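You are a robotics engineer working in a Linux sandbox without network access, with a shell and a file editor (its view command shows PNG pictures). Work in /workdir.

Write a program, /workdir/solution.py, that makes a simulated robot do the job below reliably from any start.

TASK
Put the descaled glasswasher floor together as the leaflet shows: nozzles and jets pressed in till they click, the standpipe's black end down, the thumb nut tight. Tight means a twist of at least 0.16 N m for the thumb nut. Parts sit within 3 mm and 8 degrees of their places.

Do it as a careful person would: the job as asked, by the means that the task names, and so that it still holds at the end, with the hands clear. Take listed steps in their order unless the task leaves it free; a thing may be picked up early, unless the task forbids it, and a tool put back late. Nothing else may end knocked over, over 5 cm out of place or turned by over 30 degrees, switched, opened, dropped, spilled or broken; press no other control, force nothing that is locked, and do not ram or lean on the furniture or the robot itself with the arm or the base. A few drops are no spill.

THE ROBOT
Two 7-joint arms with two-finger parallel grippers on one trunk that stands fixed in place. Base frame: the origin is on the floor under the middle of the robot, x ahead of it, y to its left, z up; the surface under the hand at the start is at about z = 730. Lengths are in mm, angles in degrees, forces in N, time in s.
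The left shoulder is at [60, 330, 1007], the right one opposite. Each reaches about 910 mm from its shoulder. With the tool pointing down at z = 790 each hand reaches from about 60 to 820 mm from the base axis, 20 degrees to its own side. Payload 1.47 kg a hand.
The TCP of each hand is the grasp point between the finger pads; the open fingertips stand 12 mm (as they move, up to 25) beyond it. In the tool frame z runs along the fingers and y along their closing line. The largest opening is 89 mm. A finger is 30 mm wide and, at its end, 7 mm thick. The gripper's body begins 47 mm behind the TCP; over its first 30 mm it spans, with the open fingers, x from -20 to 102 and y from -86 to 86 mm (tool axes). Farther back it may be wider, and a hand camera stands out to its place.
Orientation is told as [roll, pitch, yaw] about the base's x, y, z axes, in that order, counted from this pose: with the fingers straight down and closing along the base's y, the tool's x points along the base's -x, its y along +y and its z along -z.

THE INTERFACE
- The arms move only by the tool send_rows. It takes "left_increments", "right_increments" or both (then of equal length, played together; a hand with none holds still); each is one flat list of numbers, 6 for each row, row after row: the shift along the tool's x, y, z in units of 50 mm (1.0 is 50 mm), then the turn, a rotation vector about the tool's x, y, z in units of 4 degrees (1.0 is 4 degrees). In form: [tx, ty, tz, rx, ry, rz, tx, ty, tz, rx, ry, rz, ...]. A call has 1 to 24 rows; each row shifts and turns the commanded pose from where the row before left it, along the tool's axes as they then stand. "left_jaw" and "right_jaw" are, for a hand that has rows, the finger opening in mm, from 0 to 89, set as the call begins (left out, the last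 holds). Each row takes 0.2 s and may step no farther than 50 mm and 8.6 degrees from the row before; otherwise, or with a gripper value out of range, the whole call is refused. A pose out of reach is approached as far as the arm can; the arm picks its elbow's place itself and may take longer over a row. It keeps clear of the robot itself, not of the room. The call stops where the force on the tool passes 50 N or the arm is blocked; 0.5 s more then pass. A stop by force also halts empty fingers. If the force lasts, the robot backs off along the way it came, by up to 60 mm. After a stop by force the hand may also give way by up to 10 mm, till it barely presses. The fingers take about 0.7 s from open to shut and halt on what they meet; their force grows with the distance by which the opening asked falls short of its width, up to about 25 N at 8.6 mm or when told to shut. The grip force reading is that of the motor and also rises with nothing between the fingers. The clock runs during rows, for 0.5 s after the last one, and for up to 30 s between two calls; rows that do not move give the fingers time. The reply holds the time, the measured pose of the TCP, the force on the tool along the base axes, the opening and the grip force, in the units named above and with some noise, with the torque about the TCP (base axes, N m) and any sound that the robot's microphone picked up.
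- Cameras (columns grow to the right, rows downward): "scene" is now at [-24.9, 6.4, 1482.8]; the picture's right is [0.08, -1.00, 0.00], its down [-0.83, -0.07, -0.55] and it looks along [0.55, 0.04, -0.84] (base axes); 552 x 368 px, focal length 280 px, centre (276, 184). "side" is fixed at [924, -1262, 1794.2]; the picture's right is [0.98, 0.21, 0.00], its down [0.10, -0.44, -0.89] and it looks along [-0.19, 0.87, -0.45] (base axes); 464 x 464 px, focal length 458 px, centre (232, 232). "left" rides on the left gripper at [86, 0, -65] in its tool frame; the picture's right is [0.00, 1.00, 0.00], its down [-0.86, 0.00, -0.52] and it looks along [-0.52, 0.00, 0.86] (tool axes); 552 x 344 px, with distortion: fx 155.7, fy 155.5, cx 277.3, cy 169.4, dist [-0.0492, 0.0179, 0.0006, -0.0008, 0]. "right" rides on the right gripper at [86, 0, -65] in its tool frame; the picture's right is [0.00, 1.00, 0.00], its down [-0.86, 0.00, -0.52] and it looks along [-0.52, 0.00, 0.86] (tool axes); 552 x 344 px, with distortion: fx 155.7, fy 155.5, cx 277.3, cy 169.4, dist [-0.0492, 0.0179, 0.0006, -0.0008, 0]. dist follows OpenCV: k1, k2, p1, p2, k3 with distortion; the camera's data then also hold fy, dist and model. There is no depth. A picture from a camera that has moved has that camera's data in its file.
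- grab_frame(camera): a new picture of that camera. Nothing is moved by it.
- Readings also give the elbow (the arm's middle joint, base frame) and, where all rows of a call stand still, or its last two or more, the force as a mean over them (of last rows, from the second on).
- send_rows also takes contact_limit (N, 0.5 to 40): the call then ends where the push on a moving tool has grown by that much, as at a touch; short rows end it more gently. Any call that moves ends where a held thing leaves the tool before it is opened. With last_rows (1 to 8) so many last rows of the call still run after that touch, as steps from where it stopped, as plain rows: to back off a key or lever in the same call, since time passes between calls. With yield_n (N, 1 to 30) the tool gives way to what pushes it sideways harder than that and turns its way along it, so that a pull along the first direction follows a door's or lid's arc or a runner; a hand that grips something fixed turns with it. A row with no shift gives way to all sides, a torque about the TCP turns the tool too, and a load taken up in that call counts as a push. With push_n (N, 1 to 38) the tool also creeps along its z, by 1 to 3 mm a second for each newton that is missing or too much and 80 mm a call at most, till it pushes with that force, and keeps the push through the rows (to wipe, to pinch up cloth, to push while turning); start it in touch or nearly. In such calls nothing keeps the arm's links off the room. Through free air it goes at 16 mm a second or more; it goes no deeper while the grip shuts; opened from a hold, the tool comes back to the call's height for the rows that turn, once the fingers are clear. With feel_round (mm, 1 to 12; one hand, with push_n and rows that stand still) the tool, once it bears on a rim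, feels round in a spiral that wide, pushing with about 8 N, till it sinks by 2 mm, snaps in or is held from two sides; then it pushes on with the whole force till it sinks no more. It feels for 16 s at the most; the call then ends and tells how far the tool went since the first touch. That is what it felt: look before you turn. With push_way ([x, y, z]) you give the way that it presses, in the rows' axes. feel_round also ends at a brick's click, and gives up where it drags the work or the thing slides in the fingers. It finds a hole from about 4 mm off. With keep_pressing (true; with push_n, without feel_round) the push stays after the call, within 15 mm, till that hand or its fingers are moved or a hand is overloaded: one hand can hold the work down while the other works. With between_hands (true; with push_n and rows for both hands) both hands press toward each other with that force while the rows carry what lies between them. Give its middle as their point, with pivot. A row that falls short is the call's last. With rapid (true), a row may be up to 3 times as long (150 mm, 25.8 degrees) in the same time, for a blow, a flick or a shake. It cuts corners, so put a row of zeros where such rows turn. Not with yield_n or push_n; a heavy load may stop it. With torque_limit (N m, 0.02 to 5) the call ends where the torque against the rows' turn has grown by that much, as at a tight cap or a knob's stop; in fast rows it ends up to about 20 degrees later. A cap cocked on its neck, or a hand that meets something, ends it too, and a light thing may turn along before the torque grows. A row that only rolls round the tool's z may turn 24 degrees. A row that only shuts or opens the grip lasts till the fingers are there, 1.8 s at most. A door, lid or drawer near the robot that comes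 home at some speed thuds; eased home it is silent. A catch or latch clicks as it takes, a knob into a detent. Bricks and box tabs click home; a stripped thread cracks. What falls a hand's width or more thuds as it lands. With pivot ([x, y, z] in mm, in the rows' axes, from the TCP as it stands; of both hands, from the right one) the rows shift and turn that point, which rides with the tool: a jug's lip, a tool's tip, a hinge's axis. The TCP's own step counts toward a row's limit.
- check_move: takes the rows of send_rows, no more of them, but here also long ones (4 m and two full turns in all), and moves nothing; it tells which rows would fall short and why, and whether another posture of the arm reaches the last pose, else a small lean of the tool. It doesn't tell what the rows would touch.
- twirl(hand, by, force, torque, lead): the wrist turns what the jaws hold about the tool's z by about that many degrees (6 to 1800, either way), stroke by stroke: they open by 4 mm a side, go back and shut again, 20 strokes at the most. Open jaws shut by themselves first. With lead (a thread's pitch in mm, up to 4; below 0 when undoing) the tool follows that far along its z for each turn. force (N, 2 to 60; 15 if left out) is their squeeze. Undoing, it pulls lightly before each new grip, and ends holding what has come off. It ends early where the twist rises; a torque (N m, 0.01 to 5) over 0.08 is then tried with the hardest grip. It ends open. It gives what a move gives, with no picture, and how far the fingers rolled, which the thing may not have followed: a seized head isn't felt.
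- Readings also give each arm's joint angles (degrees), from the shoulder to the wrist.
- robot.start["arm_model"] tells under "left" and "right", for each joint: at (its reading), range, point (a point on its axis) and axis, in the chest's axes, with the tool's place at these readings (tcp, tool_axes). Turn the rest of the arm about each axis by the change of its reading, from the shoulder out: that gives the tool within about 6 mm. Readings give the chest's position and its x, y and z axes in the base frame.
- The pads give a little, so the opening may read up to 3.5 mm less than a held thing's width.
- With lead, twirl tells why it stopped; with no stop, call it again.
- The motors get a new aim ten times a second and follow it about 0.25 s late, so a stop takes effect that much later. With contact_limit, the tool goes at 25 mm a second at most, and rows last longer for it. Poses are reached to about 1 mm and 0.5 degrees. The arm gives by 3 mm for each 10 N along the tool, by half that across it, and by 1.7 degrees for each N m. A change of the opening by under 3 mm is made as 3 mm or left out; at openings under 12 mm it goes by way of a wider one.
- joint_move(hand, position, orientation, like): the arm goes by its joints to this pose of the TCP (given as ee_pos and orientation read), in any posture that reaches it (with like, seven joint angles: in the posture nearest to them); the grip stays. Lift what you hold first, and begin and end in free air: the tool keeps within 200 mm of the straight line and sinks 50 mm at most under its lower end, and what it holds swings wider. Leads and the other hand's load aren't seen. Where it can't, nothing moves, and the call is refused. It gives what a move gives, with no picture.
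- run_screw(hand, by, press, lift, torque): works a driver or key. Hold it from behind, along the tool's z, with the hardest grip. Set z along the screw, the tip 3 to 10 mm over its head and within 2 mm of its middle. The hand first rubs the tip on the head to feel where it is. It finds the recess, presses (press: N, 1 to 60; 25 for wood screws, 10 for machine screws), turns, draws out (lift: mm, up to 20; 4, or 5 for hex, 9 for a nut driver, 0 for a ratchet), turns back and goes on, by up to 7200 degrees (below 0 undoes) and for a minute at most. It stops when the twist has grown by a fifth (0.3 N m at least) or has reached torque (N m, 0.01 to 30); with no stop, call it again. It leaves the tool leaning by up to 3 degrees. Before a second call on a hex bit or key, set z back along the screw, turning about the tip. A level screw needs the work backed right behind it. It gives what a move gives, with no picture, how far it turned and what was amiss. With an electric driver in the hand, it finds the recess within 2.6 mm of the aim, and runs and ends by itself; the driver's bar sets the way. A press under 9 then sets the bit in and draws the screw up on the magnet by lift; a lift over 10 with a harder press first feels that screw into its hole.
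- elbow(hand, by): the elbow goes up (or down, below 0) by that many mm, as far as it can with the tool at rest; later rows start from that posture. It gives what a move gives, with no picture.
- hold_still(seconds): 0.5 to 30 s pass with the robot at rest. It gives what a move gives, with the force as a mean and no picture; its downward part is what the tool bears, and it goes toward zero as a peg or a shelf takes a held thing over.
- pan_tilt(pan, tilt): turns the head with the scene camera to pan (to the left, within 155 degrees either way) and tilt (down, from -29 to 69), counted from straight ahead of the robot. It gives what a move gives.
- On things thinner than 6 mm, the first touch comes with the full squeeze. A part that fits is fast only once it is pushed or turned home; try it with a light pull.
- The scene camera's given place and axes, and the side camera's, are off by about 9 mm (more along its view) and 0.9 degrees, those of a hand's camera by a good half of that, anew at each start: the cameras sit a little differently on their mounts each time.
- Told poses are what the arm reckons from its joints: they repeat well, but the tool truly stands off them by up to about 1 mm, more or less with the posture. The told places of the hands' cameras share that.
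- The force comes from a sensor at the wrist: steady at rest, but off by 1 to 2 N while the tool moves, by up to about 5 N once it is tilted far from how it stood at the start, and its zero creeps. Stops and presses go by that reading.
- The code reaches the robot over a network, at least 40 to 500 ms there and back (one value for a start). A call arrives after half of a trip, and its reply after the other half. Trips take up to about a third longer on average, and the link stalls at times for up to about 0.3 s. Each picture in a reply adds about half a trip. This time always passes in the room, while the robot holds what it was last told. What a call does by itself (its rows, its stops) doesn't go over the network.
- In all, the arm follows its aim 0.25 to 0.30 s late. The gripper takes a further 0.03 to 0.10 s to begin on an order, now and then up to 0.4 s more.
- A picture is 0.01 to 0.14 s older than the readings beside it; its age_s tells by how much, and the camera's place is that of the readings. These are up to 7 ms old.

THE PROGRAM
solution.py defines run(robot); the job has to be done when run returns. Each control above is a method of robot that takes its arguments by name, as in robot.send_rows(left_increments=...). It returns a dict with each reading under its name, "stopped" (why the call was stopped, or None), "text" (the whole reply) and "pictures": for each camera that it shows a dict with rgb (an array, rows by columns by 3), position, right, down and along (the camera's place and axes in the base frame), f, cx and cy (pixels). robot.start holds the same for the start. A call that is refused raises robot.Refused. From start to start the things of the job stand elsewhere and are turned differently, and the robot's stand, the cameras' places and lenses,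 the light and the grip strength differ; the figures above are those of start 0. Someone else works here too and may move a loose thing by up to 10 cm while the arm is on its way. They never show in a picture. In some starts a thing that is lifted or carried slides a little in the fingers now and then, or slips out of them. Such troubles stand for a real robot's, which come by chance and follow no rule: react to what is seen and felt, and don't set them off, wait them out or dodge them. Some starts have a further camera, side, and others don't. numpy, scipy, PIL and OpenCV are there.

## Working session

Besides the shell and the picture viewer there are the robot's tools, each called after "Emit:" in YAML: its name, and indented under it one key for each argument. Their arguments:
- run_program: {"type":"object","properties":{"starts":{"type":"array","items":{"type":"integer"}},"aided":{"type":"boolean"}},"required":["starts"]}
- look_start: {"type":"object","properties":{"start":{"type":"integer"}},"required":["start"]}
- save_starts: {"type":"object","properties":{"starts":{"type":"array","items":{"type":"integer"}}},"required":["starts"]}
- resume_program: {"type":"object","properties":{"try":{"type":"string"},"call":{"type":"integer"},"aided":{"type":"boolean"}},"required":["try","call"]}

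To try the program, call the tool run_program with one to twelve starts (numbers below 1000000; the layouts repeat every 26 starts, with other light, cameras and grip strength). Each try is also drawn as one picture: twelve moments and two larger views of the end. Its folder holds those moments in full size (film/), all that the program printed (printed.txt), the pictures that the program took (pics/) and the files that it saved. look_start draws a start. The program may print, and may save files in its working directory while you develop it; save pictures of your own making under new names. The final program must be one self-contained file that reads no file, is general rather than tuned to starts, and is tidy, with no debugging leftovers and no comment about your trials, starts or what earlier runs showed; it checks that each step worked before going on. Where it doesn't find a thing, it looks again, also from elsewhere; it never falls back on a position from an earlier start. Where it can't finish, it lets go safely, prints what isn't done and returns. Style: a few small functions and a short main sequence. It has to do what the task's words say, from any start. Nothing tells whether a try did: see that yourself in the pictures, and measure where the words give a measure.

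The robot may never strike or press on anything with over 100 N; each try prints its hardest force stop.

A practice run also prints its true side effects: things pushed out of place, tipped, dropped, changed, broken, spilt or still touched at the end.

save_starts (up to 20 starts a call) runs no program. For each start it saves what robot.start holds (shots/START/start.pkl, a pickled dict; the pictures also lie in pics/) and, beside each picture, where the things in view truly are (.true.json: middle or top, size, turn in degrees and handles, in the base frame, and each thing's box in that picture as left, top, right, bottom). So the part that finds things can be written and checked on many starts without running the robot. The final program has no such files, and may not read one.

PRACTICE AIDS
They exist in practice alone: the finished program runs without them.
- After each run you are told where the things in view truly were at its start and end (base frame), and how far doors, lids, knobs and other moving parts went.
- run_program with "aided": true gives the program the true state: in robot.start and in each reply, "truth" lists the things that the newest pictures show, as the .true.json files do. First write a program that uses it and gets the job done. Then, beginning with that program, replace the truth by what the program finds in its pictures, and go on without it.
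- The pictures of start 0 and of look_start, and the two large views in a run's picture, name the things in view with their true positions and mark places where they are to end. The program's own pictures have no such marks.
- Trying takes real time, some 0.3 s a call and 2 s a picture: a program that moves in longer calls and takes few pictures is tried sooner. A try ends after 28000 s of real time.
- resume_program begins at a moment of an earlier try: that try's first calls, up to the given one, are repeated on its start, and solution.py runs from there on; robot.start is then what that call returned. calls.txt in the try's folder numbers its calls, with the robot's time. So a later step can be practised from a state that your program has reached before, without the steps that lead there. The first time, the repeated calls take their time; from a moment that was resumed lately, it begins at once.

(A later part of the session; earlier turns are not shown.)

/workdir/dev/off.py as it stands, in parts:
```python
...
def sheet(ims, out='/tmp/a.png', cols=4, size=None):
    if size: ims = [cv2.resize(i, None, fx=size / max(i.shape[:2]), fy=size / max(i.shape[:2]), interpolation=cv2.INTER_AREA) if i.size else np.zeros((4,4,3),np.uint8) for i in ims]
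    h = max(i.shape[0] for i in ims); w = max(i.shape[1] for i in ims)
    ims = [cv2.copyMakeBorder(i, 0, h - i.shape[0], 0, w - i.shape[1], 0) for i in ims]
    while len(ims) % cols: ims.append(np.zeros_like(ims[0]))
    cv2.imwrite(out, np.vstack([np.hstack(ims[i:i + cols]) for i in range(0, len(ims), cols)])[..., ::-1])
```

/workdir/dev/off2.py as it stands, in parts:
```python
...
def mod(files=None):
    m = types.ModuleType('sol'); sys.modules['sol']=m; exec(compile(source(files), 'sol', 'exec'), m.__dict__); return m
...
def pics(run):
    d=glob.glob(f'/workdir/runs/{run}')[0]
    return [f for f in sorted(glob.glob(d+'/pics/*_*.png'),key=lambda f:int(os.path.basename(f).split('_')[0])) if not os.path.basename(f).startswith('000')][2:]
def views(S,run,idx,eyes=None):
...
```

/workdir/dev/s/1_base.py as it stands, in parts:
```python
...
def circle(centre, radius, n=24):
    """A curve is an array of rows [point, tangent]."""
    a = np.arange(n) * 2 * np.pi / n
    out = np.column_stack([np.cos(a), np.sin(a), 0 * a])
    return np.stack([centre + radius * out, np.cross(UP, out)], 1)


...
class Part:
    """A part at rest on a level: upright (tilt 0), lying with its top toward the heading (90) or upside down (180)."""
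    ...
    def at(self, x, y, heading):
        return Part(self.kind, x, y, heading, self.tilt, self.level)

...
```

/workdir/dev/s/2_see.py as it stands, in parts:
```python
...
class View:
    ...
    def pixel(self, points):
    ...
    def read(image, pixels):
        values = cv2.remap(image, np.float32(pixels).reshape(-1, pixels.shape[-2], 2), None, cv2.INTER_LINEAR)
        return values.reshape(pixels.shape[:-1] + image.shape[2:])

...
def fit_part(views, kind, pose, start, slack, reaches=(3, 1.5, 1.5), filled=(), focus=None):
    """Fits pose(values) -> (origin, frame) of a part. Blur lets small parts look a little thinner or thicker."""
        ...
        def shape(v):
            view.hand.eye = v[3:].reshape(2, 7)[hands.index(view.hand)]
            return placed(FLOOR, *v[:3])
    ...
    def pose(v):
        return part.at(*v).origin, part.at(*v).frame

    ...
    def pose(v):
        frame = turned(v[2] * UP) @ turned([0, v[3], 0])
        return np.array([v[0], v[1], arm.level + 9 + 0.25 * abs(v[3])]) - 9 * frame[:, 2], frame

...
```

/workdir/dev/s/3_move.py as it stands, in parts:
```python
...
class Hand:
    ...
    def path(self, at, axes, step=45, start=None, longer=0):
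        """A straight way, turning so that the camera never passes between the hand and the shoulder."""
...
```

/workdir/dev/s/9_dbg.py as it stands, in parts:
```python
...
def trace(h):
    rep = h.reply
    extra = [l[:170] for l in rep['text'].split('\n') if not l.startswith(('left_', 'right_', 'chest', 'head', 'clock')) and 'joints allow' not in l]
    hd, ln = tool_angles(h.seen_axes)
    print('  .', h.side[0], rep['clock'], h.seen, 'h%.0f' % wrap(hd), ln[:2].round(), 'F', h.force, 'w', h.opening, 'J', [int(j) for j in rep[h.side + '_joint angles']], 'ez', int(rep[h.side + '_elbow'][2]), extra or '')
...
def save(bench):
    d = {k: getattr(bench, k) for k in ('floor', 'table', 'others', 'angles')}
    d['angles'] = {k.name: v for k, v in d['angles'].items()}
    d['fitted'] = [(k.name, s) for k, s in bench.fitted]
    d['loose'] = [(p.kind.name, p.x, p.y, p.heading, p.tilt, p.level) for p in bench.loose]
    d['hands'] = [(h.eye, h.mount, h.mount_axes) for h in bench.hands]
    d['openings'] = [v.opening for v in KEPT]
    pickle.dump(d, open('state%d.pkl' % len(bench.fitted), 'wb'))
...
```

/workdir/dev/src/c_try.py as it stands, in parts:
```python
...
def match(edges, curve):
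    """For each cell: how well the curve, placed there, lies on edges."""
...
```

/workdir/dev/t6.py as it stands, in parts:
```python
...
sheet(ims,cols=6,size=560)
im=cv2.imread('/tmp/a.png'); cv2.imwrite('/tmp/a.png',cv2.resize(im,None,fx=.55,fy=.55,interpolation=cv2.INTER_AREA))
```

```bash
cd /workdir/runs; sort -k2 -n /tmp/mon.log | tail -1; for s in 0 1 2 5 7 8 10 11; do echo "== $s"; grep -E "^(Trying|Stopped|SET DOWN|CAL|REFLOOR|ALIGN)|heard: [^s]" 028_start$s/printed.txt | cut -c1-200 | sed -E 's/ J \[[^]]*\]//' | head -22; done
```

```text
== 0
CAL [464.04  49.86 269.96   0.66  -0.83   2.55  -0.31  -0.07  -0.18   0.16  -1.43  -4.29   4.3    0.12   0.1    0.46   0.08] [0.89 0.94 0.93 0.85 0.92 0.91 0.93 0.91] [0.67 0.31 0.91 0.26]
Trying again: the fingers missed the nozzle
REFLOOR [-0.18  0.25 -0.03] [0.   0.79 0.75 0.   0.77 0.73]
Trying again: the nozzle does not click in
SET DOWN 440.0 250.0 345
REFLOOR [-0.21  0.27 -0.01] [0.   0.84 0.71 0.   0.69 0.52]
ALIGN wash arm -27.0
ALIGN wash arm -0.5
SET DOWN 440.0 530.0 240
ALIGN rinse arm 41.0
ALIGN rinse arm 0.9
ALIGN wash arm -0.6
ALIGN rinse arm 1.0
== 1
CAL [615.19  49.94 270.06   0.65   4.87  -2.68  -0.08   0.15  -0.27   0.2   -2.62  -5.11   3.16  -0.58   0.28   0.15   0.21] [0.88 0.89 0.38 0.47 0.88 0.91 0.98 0.84] [0.63 0.33 0.78 0.29]
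Trying again: the strainer lid slipped out of the fingers
REFLOOR [-0.42 -1.36  0.04] [0.   0.8  0.76 0.   0.73 0.59]
Trying again: no strainer lid was found
REFLOOR [-0.43 -1.36  0.13] [0.   0.89 0.75 0.   0.69 0.61]
Trying again: no strainer lid was found
REFLOOR [-0.13 -1.63  0.19] [0.   0.85 0.8  0.   0.64 0.6 ]
Trying again: no strainer lid was found
REFLOOR [-0.34 -1.67  0.05] [0.   0.87 0.8  0.   0.68 0.64]
Trying again: no strainer lid was found
REFLOOR [-0.3  -1.51  0.06] [0.   0.87 0.8  0.   0.62 0.62]
Trying again: no strainer lid was found
Stopped, as the strainer lid gave too much trouble. Not fitted: strainer lid, bush, wash arm, nozzle, nozzle, nozzle, nozzle, spacer, rinse arm, jet, jet, jet, jet, washer, thumb nut
== 2
CAL [658.89  -8.66 272.31  -0.16  -3.73   4.53  -0.2   -0.09   0.22  -0.01   4.36   6.54  -7.99  -0.23  -0.73  -0.05   0.11] [0.95 0.95 0.86 0.93 0.83 0.92 0.71 0.87] [0.66 0.23 0.88 0.22]
Trying again: the strainer lid is not where it was
REFLOOR [-0.62  0.6   0.01] [0.   0.8  0.69 0.   0.77 0.83]
ALIGN wash arm -3.4
ALIGN wash arm -1.1
SET DOWN 480.0 290.0 180
Trying again: the jet does not click in
SET DOWN 720.0 -230.0 15
REFLOOR [-0.68  0.33  0.04] [0.   0.63 0.54 0.   0.8  0.75]
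Trying again: the jet does not click in
SET DOWN 640.0 -230.0 15
REFLOOR [-0.68  0.27  0.02] [0.   0.8  0.63 0.   0.77 0.75]
SET DOWN 720.0 290.0 180
ALIGN rinse arm -78.9
ALIGN rinse arm -0.7
SET DOWN 720.0 -230.0 15
ALIGN wash arm 9.9
ALIGN wash arm 1.1
ALIGN rinse arm -9.3
ALIGN rinse arm 0.1
== 5
CAL [638.84  43.74 269.55   1.73  -5.91  -1.52   0.26   0.08   0.13   0.16  -0.68  -4.62   3.14  -0.35  -0.01   0.2    0.06] [0.91 0.96 0.91 0.89 0.89 0.93 0.95 0.92] [0.7  0.29 0.92 0.22]
ALIGN wash arm -19.3
ALIGN wash arm -0.5
SET DOWN 720.0 330.0 180
ALIGN rinse arm 51.1
ALIGN rinse arm 0.0
ALIGN wash arm -0.7
ALIGN rinse arm -0.0
== 7
CAL [694.54 -10.66 184.91  -4.13   1.37 -10.53   0.25   0.23  -0.36   0.1   -1.34   7.22 -10.95  -0.06  -0.18   0.55   0.07] [0.88 0.95 0.92 0.88 0.87 0.88 0.95 0.92] [0.67 0.31 0.91 0.3 ]
Trying again: the standpipe is not where it was
REFLOOR [ 0.    0.58 -0.02] [0.   0.86 0.92 0.   0.96 0.89]
Trying again: there is no clear way
Trying again: there is no clear way
Trying again: there is no clear way
Trying again: there is no clear way
Trying again: there is no clear way
Trying again: there is no clear way
Stopped, as the nozzle gave too much trouble. Not fitted: nozzle, spacer, rinse arm, jet, jet, jet, jet, washer, thumb nut
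== 8
CAL [665.6   43.1  268.63   2.08  -1.18   1.43  -0.15   0.06  -0.37   0.2    5.61  -0.55   9.22  -0.23  -0.2   -0.04   0.09] [0.85 0.96 0.84 0.86 0.95 0.89 0.98 0.88] [0.67 0.32 0.9  0.31]
ALIGN wash arm -9.8
ALIGN wash arm -0.3
SET DOWN 560.0 250.0 240
Trying again: the fingers met something at the jet
REFLOOR [-0.05 -0.03 -0.03] [0.   0.76 0.7  0.   0.69 0.75]
ALIGN rinse arm 58.4
ALIGN rinse arm 0.6
ALIGN wash arm 0.1
ALIGN rinse arm 0.6
== 10
CAL [654.29 -42.07 270.28  -4.02   3.92  -2.35  -0.31  -0.28   0.33   0.09  -1.68  -0.17  -7.07   0.37   0.42  -0.36   0.04] [0.93 0.93 0.91 0.84 0.9  0.93 0.96 0.92] [0.69 0.25 0.92 0.27]
ALIGN wash arm 3.1
ALIGN wash arm 1.0
SET DOWN 640.0 450.0 90
SET DOWN 680.0 210.0 180
Trying again: the fingers met something at the jet
REFLOOR [ 0.11 -0.13 -0.09] [0.   0.8  0.68 0.   0.74 0.73]
ALIGN rinse arm 59.7
ALIGN rinse arm 0.7
ALIGN wash arm 0.9
ALIGN rinse arm 0.9
== 11
CAL [614.97 -99.84 269.94   4.93   3.2   -2.38  -0.61  -0.02   0.3    0.06  -3.8    5.38  -7.99   0.04   0.48   0.09   0.09] [0.93 0.94 0.92 0.8  0.78 0.9  0.92 0.9 ] [0.66 0.24 0.89 0.25]
Trying again: the fingers missed the filter cup
REFLOOR [-0.28  0.25  0.01] [0.   0.   0.81 0.   0.86 0.87]
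ALIGN wash arm 26.1
ALIGN wash arm 1.1
SET DOWN 680.0 130.0 120
ALIGN rinse arm 60.8
ALIGN rinse arm 0.6
ALIGN wash arm 1.0
ALIGN rinse arm 0.7sort: cannot read: /tmp/mon.log: No such file or directory
```

```bash
cd /workdir/dev; cat > ctx.sh <<'E'
#!/bin/bash
# ctx.sh RUN PATTERN NTH BEFORE AFTER
f=$(ls /workdir/runs/$1/trace.txt 2>/dev/null || ls /workdir/runs/$1/printed.txt)
n=$(grep -nE "$2" $f | sed -n "${3}p" | cut -d: -f1)
sed -n "$((n-${4:-12})),$((n+${5:-0}))p" $f | sed -E "s/ J \[[^]]*\] ez [0-9]+//; s/np.float64//g; s/; the commanded pose.*//; s/the force on the tool changed by as much as was asked/TOUCH/; s/  +/ /g" | cut -c1-${6:-200}
E
chmod +x ctx.sh; pgrep -fa mon.sh; ls /tmp/mon*; echo "--- 1"; ./ctx.sh 028_start1 "slipped" 1 16 3; echo "--- 11"; ./ctx.sh 028_start11 "missed" 1 14 3;  echo "--- 0"; ./ctx.sh 028_start0 "missed" 1 18 3; echo "--- 8";./ctx.sh 028_start8 "met some" 1 12 2; echo "--- 10";./ctx.sh 028_start10 "met some" 1 12 2
```

```text
/tmp/mon.sh
--- 1
 WAY 0 0 0
 . r 316.2 [ 732.2 -215.1 819.1] h-41 [-10. -11.] F [-0.2 0.4 0. ] w 70.5 
 . r 317.6 [ 732.4 -215.4 820.2] h-41 [-10. -11.] F [-0.2 0.1 0.4] w 70.5 
 . picture 26
 LOCATE strainer lid 0 [ 747.29 -226.4 -0. ] [0.59]
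PLAN strainer lid 0 2.0 right lean 10 h 15 gap 16 0.0 ((2.0), 10, (-100, -85), 45)
 WAY 0 0 0
 . r 321.4 [ 746.6 -226.4 824.9] h15 [ 3. -9.] F [ 0.1 0.1 -0.1] w 30.4 
 . r 322.8 [ 746.2 -225.9 825.2] h15 [ 3. -9.] F [-0.2 0.3 0.4] w 30.4 
 . picture 27
 LOCATE strainer lid 0 [ 746.93 -226.48 -0. ] [0.78]
 . r 325.5 [ 745.9 -226.5 800.2] h15 [ 3. -9.] F [-0.1 0.7 0.3] w 30.4 
 . r 327.9 [ 746.4 -226.6 770.2] h15 [ 3. -10.] F [0. 0.3 0.4] w 30.4 
 . r 329.7 [ 746.3 -226.6 770.1] h15 [ 3. -9.] F [0. 0.4 0.5] w 13.7 
 WAY 0 175 0
 . r 332.1 [631.8 -28.8 894.9] h31 [ 5. -8.] F [-0.2 0.3 0.3] w 0.0 ['stopped in row 6 (right hand): the held thing left the tool
Trying again: the strainer lid slipped out of the fingers
 . r 333.7 [631.7 -28.9 894.5] h31 [ 5. -8.] F [0.3 0.2 0.2] w 12.0 
 WAY 0 0 0
 . r 337.8 [ 400.9 -449.7 1000.2] h-0 [-0. -0.] F [0.1 0.3 0.1] w 12.0 
--- 11
 WAY 0 0 0
 . r 178.0 [ 454.1 -338.8 828.3] h-53 [-12. -9.] F [0.2 0.1 0.3] w 69.6 
 . r 179.1 [ 453.9 -339.7 828.4] h-53 [-12. -9.] F [ 0.1 -0.3 0.2] w 69.6 
 . picture 20
 LOCATE filter cup 0 [ 462.3 -355.38 -0. ] [0.56]
PLAN filter cup 0 0.9 right lean 0 h 0 gap 16 0.0 ((0.9), 0, (-100, -85), 30)
 WAY 0 0 0
 . r 181.8 [ 462.2 -354.7 838.1] h0 [ 0. -0.] F [-0.1 0.3 0.1] w 63.7 
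 . r 182.8 [ 462.1 -354.7 837.9] h-0 [ 0. -0.] F [-0.2 0.3 0. ] w 63.7 
 . picture 21
 LOCATE filter cup 0 [ 464.59 -354.84 -0. ] [0.84]
 . r 184.1 [ 464. -354.2 813. ] h-0 [ 0. -0.] F [0. 0.2 0. ] w 63.7 
 . r 185.9 [ 464. -354.5 782.5] h-0 [ 0. -0.] F [0.3 0.2 0.2] w 63.7 
 . r 187.6 [ 464. -354.4 782.5] h-0 [ 0. -0.] F [0.2 0.2 0.3] w 0.0 
Trying again: the fingers missed the filter cup
 . r 188.8 [ 464. -354.5 782.5] h-0 [ 0. -0.] F [0. 0.1 0.3] w 12.0 
 WAY 25 0 0
 . r 189.7 [ 463.3 -354.6 808. ] h-0 [ 0. -0.] F [-0.2 0. -0.4] w 12.0 
--- 0
 LOCATE nozzle 180 [618.85 469.42 -16.5 ] [0.89 0.85]
PLAN nozzle 180 2.8 left lean 0 h 15 gap 16 0.0 ((2.8), 0, (60, 0), (390.4044081557668))
 WAY 0 0 0
 . l 507.4 [618.9 469.2 822.7] h15 [0. 0.] F [0.8 0.1 0.1] w 24.3 
 . l 508.6 [618.9 469.2 822.8] h15 [0. 0.] F [1. 0.2 0.1] w 24.3 
 . picture 45
 REST [(79, 0, 357), (84, 180, 5), (89, 90, 203), (89, 90, 194), (90, 90, 2), (92, 90, 26)]
 LOCATE nozzle 0 [621.62 470.2 -2.07] [0.83 0.8 ]
PLAN nozzle 0 3.6 left lean 0 h 15 gap 16 0.0 ((3.6), 0, (-60, 0), (390.4044081557668))
 WAY 0 0 0
 . l 511.2 [621.4 470.3 819.7] h15 [0. 0.] F [0.8 0.3 0.2] w 33.6 
 . l 512.4 [621.4 470.3 819.7] h15 [0. 0.] F [0.8 0.3 0.2] w 33.6 
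 . picture 46
 REST [(52, 0, 0), (56, 180, 15), (62, 90, 4), (63, 90, 203), (63, 90, 193), (65, 90, 28)]
 LOCATE nozzle 0 [621.6 470.16 0.54] [0.76 0.8 ]
 . l 514.4 [621.7 470. 794.5] h15 [0. 0.] F [0.9 0.3 0.2] w 33.6 
 . l 516.4 [621.6 470. 765.2] h15 [0. 0.] F [0.7 0.3 0. ] w 33.6 
 . l 518.0 [623. 469.7 768.4] h15 [ 0. -0.] F [ 0.8 -0.3 5.3] w 9.3 
Trying again: the fingers missed the nozzle
 . l 519.8 [623. 469.5 768.3] h15 [ 0. -0.] F [0.9 0.2 0.1] w 20.7 
 WAY 25 0 0
 . l 521.0 [621.8 470.4 790. ] h15 [ 0. -0.] F [1. 0.4 0.2] w 20.7 
--- 8
 . picture 77
 REST [(5, 90, 175), (5, 90, 174), (5, 90, 174), (27, 90, 5), (27, 90, 11), (28, 0, 0)]
 LOCATE jet 90 [708.31 500.14 179.15] [0.74]
PLAN jet 90 11.3 left lean 0 h 179 gap 8 4.0 ((7.2), 10, (-55, 0), (390.17436045664437))
 WAY 0 0 0
 . l 944.7 [727.2 499.2 811.6] h-1 [ 0. -0.] F [-0.2 -0.8 0.4] w 15.1 
 . l 945.7 [727. 499.6 811.1] h-1 [0. 0.] F [-0.3 -0.9 0.3] w 15.1 
 . picture 78
 REST [(17, 90, 174), (18, 90, 175), (18, 90, 175), (47, 90, 357), (47, 90, 4), (48, 90, 349)]
 LOCATE jet 90 [708.24 499.88 174.66] [0.75 0.84]
 . l 947.1 [726.5 497.9 786. ] h-5 [0. 0.] F [-0.3 -1.4 0.2] w 15.1 
 . l 949.2 [727.3 498.2 760.4] h-5 [0. 0.] F [-0.3 -0.7 1.1] w 15.1 ["stopped in row 6 (left hand): TOUCH
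Trying again: the fingers met something at the jet
 . l 950.4 [726.5 497.7 760.5] h-5 [0. 0.] F [-0.2 -0.9 0.3] w 27.1 
 WAY 25 0 0
--- 10
 . picture 80
 REST [(16, 90, 133), (16, 90, 133), (16, 90, 133), (32, 90, 315), (32, 90, 334), (34, 90, 300)]
 LOCATE jet 90 [466.46 291.52 132.81] [0.85]
PLAN jet 90 9.2 left lean 0 h 133 gap 8 2.5 ((6.7), 10, (55, 0), (389.4983863645914))
 WAY 0 0 0
 . l 992.8 [479.2 277.9 810.9] h-47 [-0. -0.] F [ 0.4 0.2 -0.1] w 15.2 
 . l 993.8 [479.3 278.1 811. ] h-47 [-0. -0.] F [0.3 0.3 0. ] w 15.2 
 . picture 81
 REST [(56, 90, 133), (57, 90, 132), (57, 90, 132), (84, 90, 312), (84, 90, 304), (85, 90, 325)]
 LOCATE jet 90 [466.49 291.88 134.54] [0.73 0.85]
 . l 995.0 [479.8 278.2 786. ] h-46 [0. 0.] F [ 0.6 -0.1 0. ] w 15.2 
 . l 997.0 [479.6 278.3 761.3] h-46 [ 0. -0.] F [0.7 0.2 0.2] w 15.2 ["stopped in row 6 (left hand): TOUCH
Trying again: the fingers met something at the jet
 . l 998.2 [479.8 278.2 761.3] h-46 [ 0. -0.] F [ 0.4 -0.2 0.3] w 27.4 
 WAY 25 0 0
```

```bash
cd /workdir/dev; cat > sh.py <<'E'
# sh.py RUN:idx[,idx..] ... : contact sheet of pictures
from off2 import *
from PIL import Image
ims=[]
for a in sys.argv[1:]:
    run,idx=a.split(':'); P=pics(run)
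    for i in map(int,idx.split(',')):
        im=np.array(Image.open(P[i]).convert('RGB')); cv2.putText(im,run[-8:]+' '+str(i),(4,16),0,0.5,(255,255,0),2); ims.append(im[:290])
while len(ims)%2 and len(ims)>1: ims.append(0*ims[0])
im=np.vstack([np.hstack(ims[i:i+2]) for i in range(0,len(ims),2)])
if os.path.exists('/tmp/a.png'): os.remove('/tmp/a.png')
Image.fromarray(im).resize((int(im.shape[1]*1.25),int(im.shape[0]*1.25)),Image.LANCZOS).save('/tmp/a.png')
E
python3 sh.py 028_start8:77,78 028_start10:80,81 028_start0:44,45; echo "--- 0"; ./ctx.sh 028_start0 "does not click" 1 150 0 | grep -vE "^ \. [lr]|WAY" | cut -c1-130 | head -90
```

```text
--- 0
PLAN nozzle 0 3.6 left lean 0 h 15 gap 16 0.0 ((3.6), 0, (-60, 0), (390.4044081557668))
 . picture 56
 REST [(48, 0, 354), (53, 180, 0), (58, 90, 7), (59, 90, 191), (60, 90, 201), (61, 90, 27)]
 LOCATE nozzle 0 [622.83 469.19 -5.29] [0.82 0.78]
 . picture 57
 HELD nozzle [-0.64 0.13] [0.59]
 TOUCH [-0.24 0.07 0.2 ] [1. 0.5 0.4]
 . picture 58
 HELD nozzle [-0.25 -0.11] [0.63]
 ARM [463.45 50.74 301.08 -0.38] [0.73] [(-0.4, 0.73), (-0.4, 0.73), (-0.3, 0.72)]
 slide [-3.74 -0.2 -3.27] [-1.59 0.26 5.2 ]
 slide [-2.42 -0.13 -3.27] [-2.76 0.26 5.5 ]
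 slide [-2.27 -0.18 -3.27] [-2.61 -0.06 4.5 ]
 slide [-1.62 0.13 -3.17] [-2.8 -0.18 4.1 ]
 slide [-0.28 0.02 -3.57] [-2.62 -0.29 3.9 ]
 slide [-0.2 -0.03 -3.57] [-2.57 -0.2 4.1 ]
 slide [ 1.24 0.03 -3.47] [-1.97 0.02 4.5 ]
 slide [ 2.53 -0.16 -3.57] [-2.61 -0.06 4.1 ]
 slide [ 2.47 -0.25 -3.57] [-2.3 -0.13 4.4 ]
 slide [ 3.69 -0.16 -3.67] [-2.74 -0.1 4.4 ]
 . picture 59
 HELD nozzle [-0.09 0.03] [0.6]
 ARM [464.1 49.83 300.09 -0.27] [0.68] [(-0.3, 0.68), (-0.3, 0.68), (-0.2, 0.68)]
 slide [-3.11 -0.34 -3.18] [-1.35 0.67 5.1 ]
 slide [-3.04 -0.37 -3.18] [-2.4 -0.35 4.6 ]
 slide [-1.95 -0.08 -3.18] [-2.87 0.04 4.6 ]
 slide [-1.15 0.01 -3.17] [-2.95 0.09 4.8 ]
 slide [-0.95 0.1 -3.27] [-2.64 0.03 4.9 ]
 slide [ 0.5 0.42 -3.37] [-1.83 0.83 6.2 ]
 slide [ 1.91 0.06 -3.67] [-2.87 0.04 4.6 ]
 slide [ 2. 0.01 -3.67] [-2.37 0.1 5. ]
 slide [ 3.08 0.08 -3.37] [-2.85 0.27 4.5 ]
 slide [ 3.16 0.03 -3.37] [-2.4 0.24 4.9 ]
 slide [ 4.5 -0.05 -3.87] [-2.53 0.42 4.9 ]
 . picture 60
 HELD nozzle [0.08 0.06] [0.55]
 ARM [464.3 50.13 299.5 -0.26] [0.69] [(-0.3, 0.69), (-0.3, 0.68), (-0.3, 0.69)]
 slide [-3.22 -0.29 -3.08] [-1.07 0.95 5. ]
 slide [-3.09 -0.23 -3.08] [-2.16 -0.16 4.3 ]
 slide [-2.25 -0.36 -3.18] [-2.48 0.49 4.7 ]
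 slide [-1.43 -0.13 -3.38] [-2.77 0.19 4.5 ]
 slide [-0.39 0.14 -3.28] [-2.37 0.08 4.6 ]
 slide [-0.18 -0.09 -3.38] [-2.77 0.99 5. ]
 slide [ 1.12 -0.03 -3.48] [-2.37 0.08 4.4 ]
 slide [ 2.51 -0.07 -3.58] [-2.46 0.13 4.6 ]
 slide [ 2.66 -0.06 -3.58] [-2.23 0.11 4.6 ]
 slide [ 3.6 -0.08 -3.68] [-2.32 0.16 4.6 ]
 . picture 61
 HELD nozzle [-0.03 0.09] [0.56]
 TOUCH [-0.16 -0.43 -0.4 ] [0.9 0.6 0.2]
 . picture 62
 HELD nozzle [ 0.28 -0.39] [0.55]
 ARM [464.02 49.66 299.41 -0.31] [0.72] [(-0.3, 0.72), (-0.3, 0.7), (-0.3, 0.7)]
 slide [-2.55 -0.74 -2.66] [-1.23 0.46 5.2 ]
 slide [-2.47 -0.55 -2.66] [-2.32 -0.65 4.6 ]
 slide [-0.89 -0.24 -2.97] [-1.59 0.44 5.8 ]
 slide [-0.9 -0.46 -2.97] [-1.72 0.62 5.5 ]
 slide [ 0.34 -0.39 -3.06] [-2.46 0.12 4.8 ]
 slide [ 1.33 -0.26 -3.16] [-2.59 0.08 4.5 ]
 slide [ 1.6 -0.41 -3.16] [-2.24 -0.11 4.7 ]
 slide [ 2.9 -0.34 -3.26] [-2.54 0.17 4.6 ]
 slide [ 2.94 -0.48 -3.26] [-2.33 -0.06 4.8 ]
 slide [ 4.48 -0.28 -3.37] [-2.37 0.07 4.8 ]
Trying again: the nozzle does not click in
```

View /tmp/a.png

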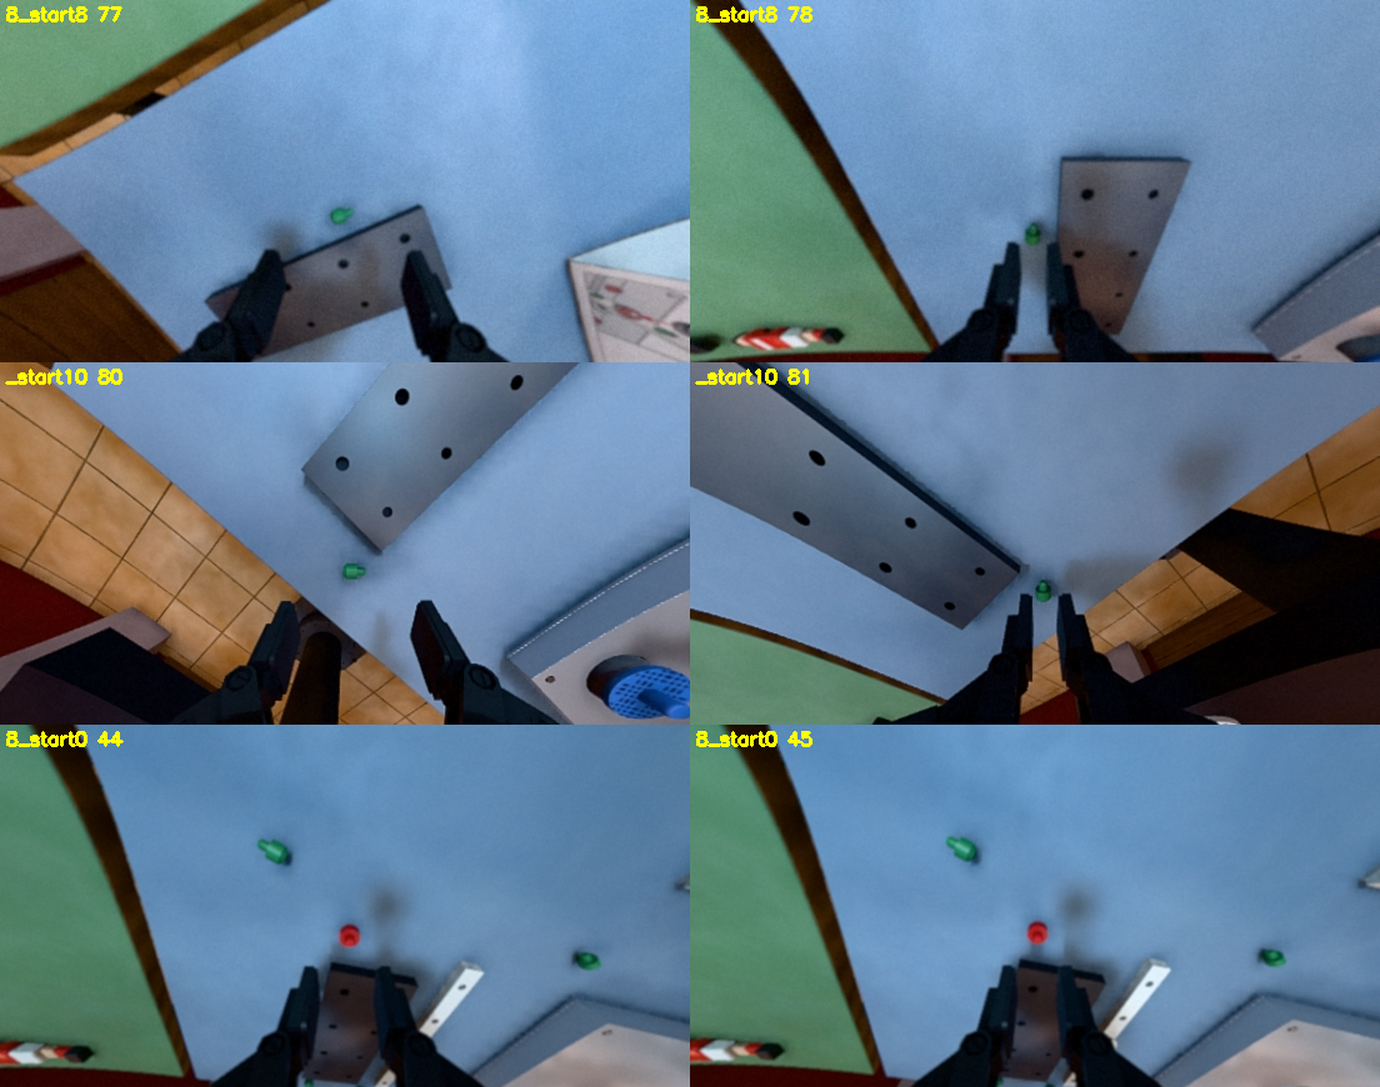

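```bash
cd /workdir/dev; cat > crop.py <<'E'
# crop.py RUN:idx:cx:cy:half ... 
from off2 import *
from PIL import Image
ims=[]
for a in sys.argv[1:]:
    run,idx,cx,cy,h=a.split(':'); P=pics(run); cx,cy,h=int(cx),int(cy),int(h)
    for i in map(int,idx.split(',')):
        im=np.array(Image.open(P[i]).convert('RGB').crop((cx-h,cy-h,cx+h,cy+h)).resize((340,340),Image.BICUBIC)); cv2.putText(im,run[-8:]+' '+str(i),(4,16),0,0.5,(255,255,0),1); ims.append(im)
if os.path.exists('/tmp/a.png'): os.remove('/tmp/a.png')
sheet(ims,cols=min(4,len(ims)))
E
grep -E "REST|LOCATE noz|picture (4[2-9]|5.|6.|7[0-4])$|PLAN noz|Trying|DONE noz" /workdir/runs/028_start0/printed.txt | sed -n '14,62p' | cut -c1-100 | paste -sd' ' | sed 's/  \. picture/\nP/g' | sed -E 's/ +/ /g; s/np.float64//g' | cut -c1-260;  ./ctx.sh 028_start0 "picture 57" 1 9 0; python3 crop.py 028_start0:56:278:170:34 028_start0:57,58:278:205:34  028_start0:40:278:205:34
```

```text
P 43 REST [(18, 0, 359), (19, 180, 14), (31, 90, 239), (31, 90, 72), (32, 90, 38), (32, 90, 119)] LOCATE nozzle 0 [619.54 470.81 -0.36] [0.72] PLAN nozzle 0 3.6 left lean 0 h 15 gap 16 0.0 ((3.6), 0, (-60, 0), (390.40440815 
P 44 REST [(55, 180, 343), (57, 0, 350), (71, 90, 3), (71, 90, 37), (73, 90, 219), (74, 90, 194)] LOCATE nozzle 180 [618.85 469.42 -16.5 ] [0.89 0.85] PLAN nozzle 180 2.8 left lean 0 h 15 gap 16 0.0 ((2.8), 0, (60, 0), (390.4044081 
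P 45 REST [(79, 0, 357), (84, 180, 5), (89, 90, 203), (89, 90, 194), (90, 90, 2), (92, 90, 26)] LOCATE nozzle 0 [621.62 470.2 -2.07] [0.83 0.8 ] PLAN nozzle 0 3.6 left lean 0 h 15 gap 16 0.0 ((3.6), 0, (-60, 0), (390.40440815 
P 46 REST [(52, 0, 0), (56, 180, 15), (62, 90, 4), (63, 90, 203), (63, 90, 193), (65, 90, 28)] LOCATE nozzle 0 [621.6 470.16 0.54] [0.76 0.8 ] Trying again: the fingers missed the nozzle 
P 47 
P 48 
P 49 
P 50 
P 51 
P 52 
P 53 REST [(22, 0, 13), (24, 180, 342), (35, 90, 247), (36, 90, 75), (36, 90, 34), (37, 90, 121)] LOCATE nozzle 0 [620.84 469.88 13.32] [0.74] PLAN nozzle 0 3.6 left lean 0 h 15 gap 16 0.0 ((3.6), 0, (-60, 0), (390.40440815 
P 54 REST [(47, 180, 15), (47, 0, 31), (62, 90, 37), (63, 90, 6), (67, 90, 222), (67, 90, 192)] LOCATE nozzle 180 [620.14 468.53 15.75] [0.87 0.84] PLAN nozzle 180 2.8 left lean 0 h 15 gap 16 0.0 ((2.8), 0, (60, 0), (390.4044081 
P 55 REST [(59, 0, 353), (63, 180, 344), (69, 90, 8), (69, 90, 189), (71, 90, 25), (71, 90, 203)] LOCATE nozzle 0 [622.71 469.24 -6.07] [0.75 0.82] PLAN nozzle 0 3.6 left lean 0 h 15 gap 16 0.0 ((3.6), 0, (-60, 0), (390.40440815 
P 56 REST [(48, 0, 354), (53, 180, 0), (58, 90, 7), (59, 90, 191), (60, 90, 201), (61, 90, 27)] LOCATE nozzle 0 [622.83 469.19 -5.29] [0.82 0.78] 
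P 57 
P 58 
P 59 
P 60 
P 61 
P 62 Trying again: the nozzle does not click in 
P 63 
P 64 
P 65 
P 66 
P 67
 REST [(48, 0, 354), (53, 180, 0), (58, 90, 7), (59, 90, 191), (60, 90, 201), (61, 90, 27)]
 LOCATE nozzle 0 [622.83 469.19 -5.29] [0.82 0.78]
 . l 589.3 [622.4 468.6 793.9] h15 [ 0. -0.] F [1. 0.5 0. ] w 33.9 
 . l 591.3 [623.1 468.6 764. ] h15 [ 0. -0.] F [0.7 0.2 0.2] w 33.9 
 . l 593.0 [623.2 468.7 764.2] h15 [ 0. -0.] F [1. 0.4 0. ] w 18.0 
 WAY 25 0 0
 . l 594.1 [622.5 468.6 789.3] h15 [ 0. -0.] F [1.2 0.4 0. ] w 18.0 
 . l 597.2 [464.2 50.2 916.9] h30 [ 0. -0.] F [ 1.2 0.6 -0.1] w 18.0 
 . l 598.4 [463.9 49.5 917.5] h30 [ 0. -0.] F [1.1 0.5 0. ] w 18.0 
 . picture 57
```

View /tmp/a.png

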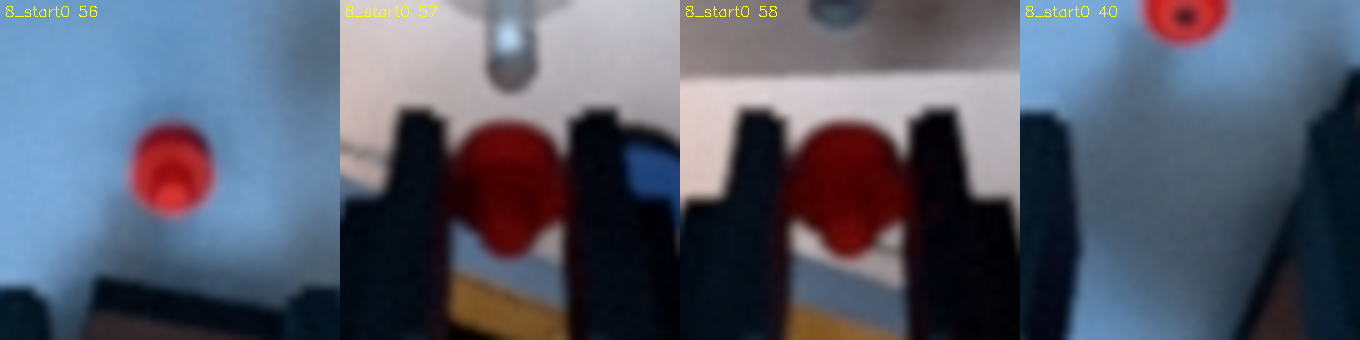

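```bash
cd /workdir/dev; cat > data.py <<'E'
from off2 import *
def records(run,pat='LOCATE'):
    d=glob.glob(f'/workdir/runs/{run}')[0]; f=d+'/trace.txt' if os.path.exists(d+'/trace.txt') else d+'/printed.txt'
    pic=None; out=[]
    for l in open(f):
        m=re.match(r'  \. picture (\d+)',l)
        if m: pic=int(m[1])
        m=re.match(r'  LOCATE (.*?) (\d+) \[(.*?)\] \[(.*?)\]',l)
        if m: out.append((pic,m[1],int(m[2]),np.array(m[3].split(),float),np.array(m[4].split(),float)))
    return out
E
cat > t20.py <<'E'
from data import *
S=mod(); ims=[]
for run in ['027_start3']+['028_start%d'%s for s in(0,2,5,7,8,10,11)]:
    R=[r for r in records(run) if r[1]=='nozzle' and r[2]!=90]
    H,V,st=views(S,run,[r[0] for r in R]); o=[]
    for r,v in zip(R,V):
        p=S.Part(S.NOZZLE,*r[3]); 
        place,f=S.fit_part([v],S.NOZZLE,lambda q:(p.at(*q).origin,p.frame),r[3],[3,3,.01],(2,1.5)); p=p.at(*place)
        top=p.origin+20*S.UP; ch=v.rgb[...,0]
        c=v.read(ch,v.pixel(np.vstack([S.circle(top,1.2,8)[:,0],top]))).min(); ring=np.median(v.read(ch,v.pixel(S.circle(top,4.5,16)[:,0])))
        o.append('%d:%d/%.2f'%(r[0],r[2],c/ring))
    print(run,' '.join(o))
E
python3 t20.py
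```

```text
027_start3 35:0/0.60 36:0/0.77 39:0/0.54 40:0/0.72 43:0/0.52 44:0/0.56 47:0/0.53 48:0/0.63
028_start0 35:0/0.48 36:0/0.56 39:0/0.48 40:0/0.53 43:0/1.15 44:180/1.01 45:0/1.02 46:0/1.08 53:0/1.12 54:180/1.04 55:0/1.01 56:0/1.07 71:0/1.14 72:180/1.02 73:180/1.06 77:0/0.45 78:0/0.55
028_start2 42:0/0.28 43:0/0.37 48:0/0.30 49:0/0.37 52:0/0.33 53:0/0.33 56:0/0.31 57:0/0.32
028_start5 35:0/0.42 36:0/0.46 39:0/0.46 40:0/0.51 43:0/0.43 44:0/0.46 47:0/0.43 48:0/0.52
028_start7 42:0/0.41 43:0/0.42 46:0/0.35 47:0/0.43 50:0/0.38 51:0/0.41
028_start8 35:0/0.52 36:0/0.57 39:0/0.53 40:0/0.62 43:0/0.55 44:0/0.59 47:0/0.62 48:0/0.53
028_start10 35:0/0.38 36:0/0.36 39:0/0.35 40:0/0.37 43:0/0.41 44:0/0.37 49:0/0.37 50:0/0.40
028_start11 49:0/0.31 50:0/0.30 53:0/0.33 54:0/0.32 57:0/1.11 58:180/1.05 59:180/1.04
```

```bash
cd /workdir/dev; ./ctx.sh 028_start2 "does not click" 1 400 0 | awk '/^DONE/{s=""} {s=s"\n"$0} END{print s}' | grep -vE "^ \. [lr]|WAY|REST" | cut -c1-120 | head -80;  echo; ./ctx.sh 028_start2 "does not click" 2 400 0 | awk '/^STOCK/{s=""} {s=s"\n"$0} END{print s}' | grep -vE "^ \. [lr]|WAY|REST|slide" | cut -c1-120 | head -40
```

```text
DONE jet 14 clock 793.5 838.3
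 . picture 73
 LOCATE jet 90 [465.13 360.28 172.54] [0.94]
PLAN jet 90 63.1 left lean 0 h 173 gap 16 0.4 None
 . picture 74
 LOCATE jet 90 [464.91 360.44 172.66] [0.93 0.89]
SET DOWN 480.0 290.0 180
 . picture 75
 LOCATE jet 90 [479.56 288.84 179.7 ] [0.9]
PLAN jet 90 6.1 left lean 0 h 180 gap 16 0.0 ((6.1), 10, (112, 0), (400.3752817337517))
 . picture 76
 LOCATE jet 90 [479.45 288.86 179.96] [0.85 0.92]
HAND OVER [530. 120. 830.]
 . picture 77
 OFFERED [-1.7 -1.21] [0.68]
 . picture 78
 HELD jet [-0.37 -0.28] [0.72]
 TOUCH [ 0.08 -0.04 -1.28] [-1.3 -0.9 0.4]
 . picture 79
 HELD jet [0.53 0. ] [0.74]
 ARM [658.89 -10.06 311.88 0.24] [0.81] [(0.2, 0.81), (0.3, 0.81), (0.4, 0.8)]
 slide [-2.92 -0.74 -7.8 ] [-1.96 -0.39 2. ]
 slide [ 0.06 -1.22 -9.81] [-0.91 -0.26 0. ]
 slide [ 0.23 -0.37 -9.3 ] [-0.13 -0.15 -0.4 ]
 slide [ 0.27 -1. -9.5 ] [-1.32 -0.43 -0.3 ]
 slide [ 0.48 -0.7 -9.4 ] [-2.96 -0.3 -0.4 ]
 press [733.3 -94.32 835.6 ] [-1.68 -0.37 -0.5 ]
 press [732.54 -94.96 834.6 ] [-0.41 -0.31 -0.5 ]
 press [732.34 -94.66 833.6 ] [-0.27 -0.16 -0.3 ]
 press [731.44 -94.66 832.5 ] [-0.07 -0.07 -0.2 ]
 press [731.74 -94.56 830.9 ] [ 0.08 -0.21 0.1 ]
 press [731.14 -95.06 830.7 ] [ 0.93 -0.16 0.8 ]
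 press [731.04 -95.06 830.4 ] [ 0.8 -0.31 2.4 ]
 press [730.93 -95.27 830. ] [ 1. -0.09 3.1 ]
 press [730.39 -95.62 829.6 ] [ 0.25 -0.62 4. ]
 press [730.33 -95.68 829.2 ] [ 0.43 -0.12 4.2 ]
 press [730.42 -95.69 828.2 ] [ 0.44 -0.26 5. ]
 press [730.18 -95.84 827.8 ] [ 0.22 -0.2 5.6 ]
 press [730.22 -95.8 827.1 ] [ 0.15 -0.13 6.5 ]
 press [730.52 -95.5 826.8 ] [-0.06 -0.22 7.4 ]
 press [730.31 -95.8 826.7 ] [-0.13 -0.15 8.1 ]
 press [729.81 -95.5 825.9 ] [ 0.43 -0.12 8.8 ]
 press [729.56 -95.76 825.71] [ 0.02 -0.28 9.1 ]
 press [729.66 -95.46 825.51] [ 0.01 -0.14 10. ]
 press [729.35 -96.17 825.21] [ 0.22 -0.2 11. ]
 press [729.25 -96.08 825.01] [ 0.33 0.37 12.3 ]
 press [729.04 -96.28 824.71] [ 0.02 -0.42 13.1 ]
 press [729.38 -96.34 824.71] [-0.04 -0.64 14.2 ]
 press [729.58 -96.14 824.61] [-0.1 -0.71 15.3 ]
 press [729.53 -96.2 824.42] [ 0.37 -0.33 16.3 ]
 . picture 80
 HELD jet [1.66 1.36] [0.69]
 ARM [658.77 -9.77 307.69 0.28] [0.79] [(0.3, 0.78), (0.3, 0.78), (0.3, 0.79)]
 slide [-0.96 -1.74 -9.34] [-0.18 0.26 0.1 ]
 slide [-1.21 -1.36 -8.83] [0.04 0.22 0.2 ]
 slide [-0.77 -1.36 -9.83] [-1.28 -0.02 0.3 ]
 slide [-0.67 -0.99 -9.63] [-2.54 -0.18 0.2 ]
 press [726.54 -98.09 835.37] [-2.56 -0.04 -0.1 ]
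 press [726.54 -97.99 834.87] [-1.56 -0.06 0.4 ]
 press [726.09 -98.44 833.37] [-0.1 0.2 0.2]
 press [724.98 -97.74 832.27] [ 1. -0.01 0.1 ]
 press [725.18 -97.44 830.87] [ 0.94 -0.09 0.8 ]
 press [724.68 -98.14 830.47] [0.78 0.03 1.6 ]
 press [724.69 -98.26 829.97] [-0.14 -0.02 2.8 ]
 press [724.67 -98.55 829.47] [0.78 0.03 3.9 ]
 press [724.28 -98.87 829.28] [ 0.22 -0.04 4. ]
 press [724.38 -98.77 828.08] [-0.17 -0.38 4. ]
 press [724.33 -98.83 827.88] [ 0.16 -0.12 4.9 ]
 press [723.67 -99.18 827.38] [0.64 0.01 6. ]
 press [723.87 -98.89 827.09] [-0.16 0.12 6.8 ]
 press [723.62 -99.24 826.58] [ 0.44 -0.09 7.8 ]
 press [724.02 -98.85 826.29] [-0.28 -0.04 8.9 ]
 press [723.97 -98.9 826.09] [ 0.52 -0.15 9.2 ]
 press [723.36 -99.03 825.7 ] [ 0.31 0.4 10.6 ]
 press [723.36 -99.13 825.6 ] [-0.24 -0.32 10.9 ]
 press [723.11 -99.19 825.4 ] [ 0.24 -0.18 12. ]
 press [723.16 -99.15 825.31] [ 0.1 -0.2 12.8]
 press [723.06 -99.25 824.91] [ 0.05 -0.42 13.9 ]
 press [722.81 -99.32 824.71] [ 0.5 -0.01 15. ]


STOCK 5 of 5 washer(736,-328) 0.69/0.02 jet(424,374) 0.63/0.15 nut(858,-216) 0.55/0.16 jet(840,332) 0.46/0.15 jet(720,-2
 . picture 90
 LOCATE jet 0 [ 719.75 -230.18 28.54] [0.57]
PLAN jet 0 5.6 right lean 10 h 15 gap 16 0.0 ((5.5), 10, (112, 0), (393.3621524326594))
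 . picture 91
 LOCATE jet 0 [ 719.91 -230.37 4.21] [0.55 0.62]
 . picture 92
 HELD jet [ 0.5 -0.82] [0.72]
 TOUCH [-0.49 0.1 0.59] [-1.4 -0.8 0.4]
 . picture 93
 HELD jet [-0.35 -0.18] [0.72]
 ARM [658.7 -10.14 297.61 0.25] [0.78] [(0.2, 0.77), (0.2, 0.76), (0.2, 0.78)]
 press [ 709.64 -110.21 835.71] [-1.79 0.03 0. ]
 press [ 708.71 -109.8 834.41] [-0.49 -0.08 0.2 ]
 press [ 708.67 -109.97 833.21] [-0.18 -0.13 0.2 ]
 press [ 707.97 -109.87 832.51] [-0.58 -0.03 0.2 ]
 press [ 708.07 -110.07 830.91] [-0.32 -0.17 0.7 ]
 press [ 707.17 -110.07 830.31] [ 0.27 -0.14 1.4 ]
 press [ 707.23 -110.14 829.91] [ 1.21 -0.07 2.9 ]
 press [ 707.78 -109.91 829.52] [ 0.76 -0.06 3.6 ]
 press [ 707.28 -110.21 829.22] [ 0.58 -0.19 4. ]
 press [ 706.88 -110.51 828.42] [ 0.31 -0.05 4.7 ]
 press [ 706.94 -110.38 827.72] [ 0.45 -0.01 5.8 ]
 press [ 706.84 -110.48 827.42] [0.4 0.13 6.4 ]
 press [ 706.79 -110.45 827.23] [ 0.4 -0.1 7.3]
 press [ 706.55 -110.62 826.93] [ 0.67 -0.01 8.3 ]
 press [ 706.28 -110.94 826.64] [-0.27 -0.08 9.1 ]
 press [ 706.23 -110.91 826.34] [-0.45 0.01 10.1 ]
 press [ 706.56 -110.66 825.84] [-0.45 0.01 11.4 ]
 press [ 706.32 -110.74 825.54] [ 0.09 0.18 12.3 ]
 press [ 706.02 -110.94 825.44] [ 0.4 0.13 12.6 ]
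 press [ 705.98 -110.91 825.15] [ 0. 0.22 13.6 ]
 press [ 705.98 -110.81 824.35] [ 0.4 0.13 14.6 ]
DONE jet 15 clock 1052.5 1130.5
 . picture 94
 LOCATE jet 90 [427.73 371.81 191.57] [0.81]
PLAN jet 90 6.7 left lean 0 h 192 gap 16 0.0 ((6.7), 10, (55, 0), (387.6141366268262))
 . picture 95
 LOCATE jet 90 [427.44 371.97 192.17] [0.8 0.83]
```

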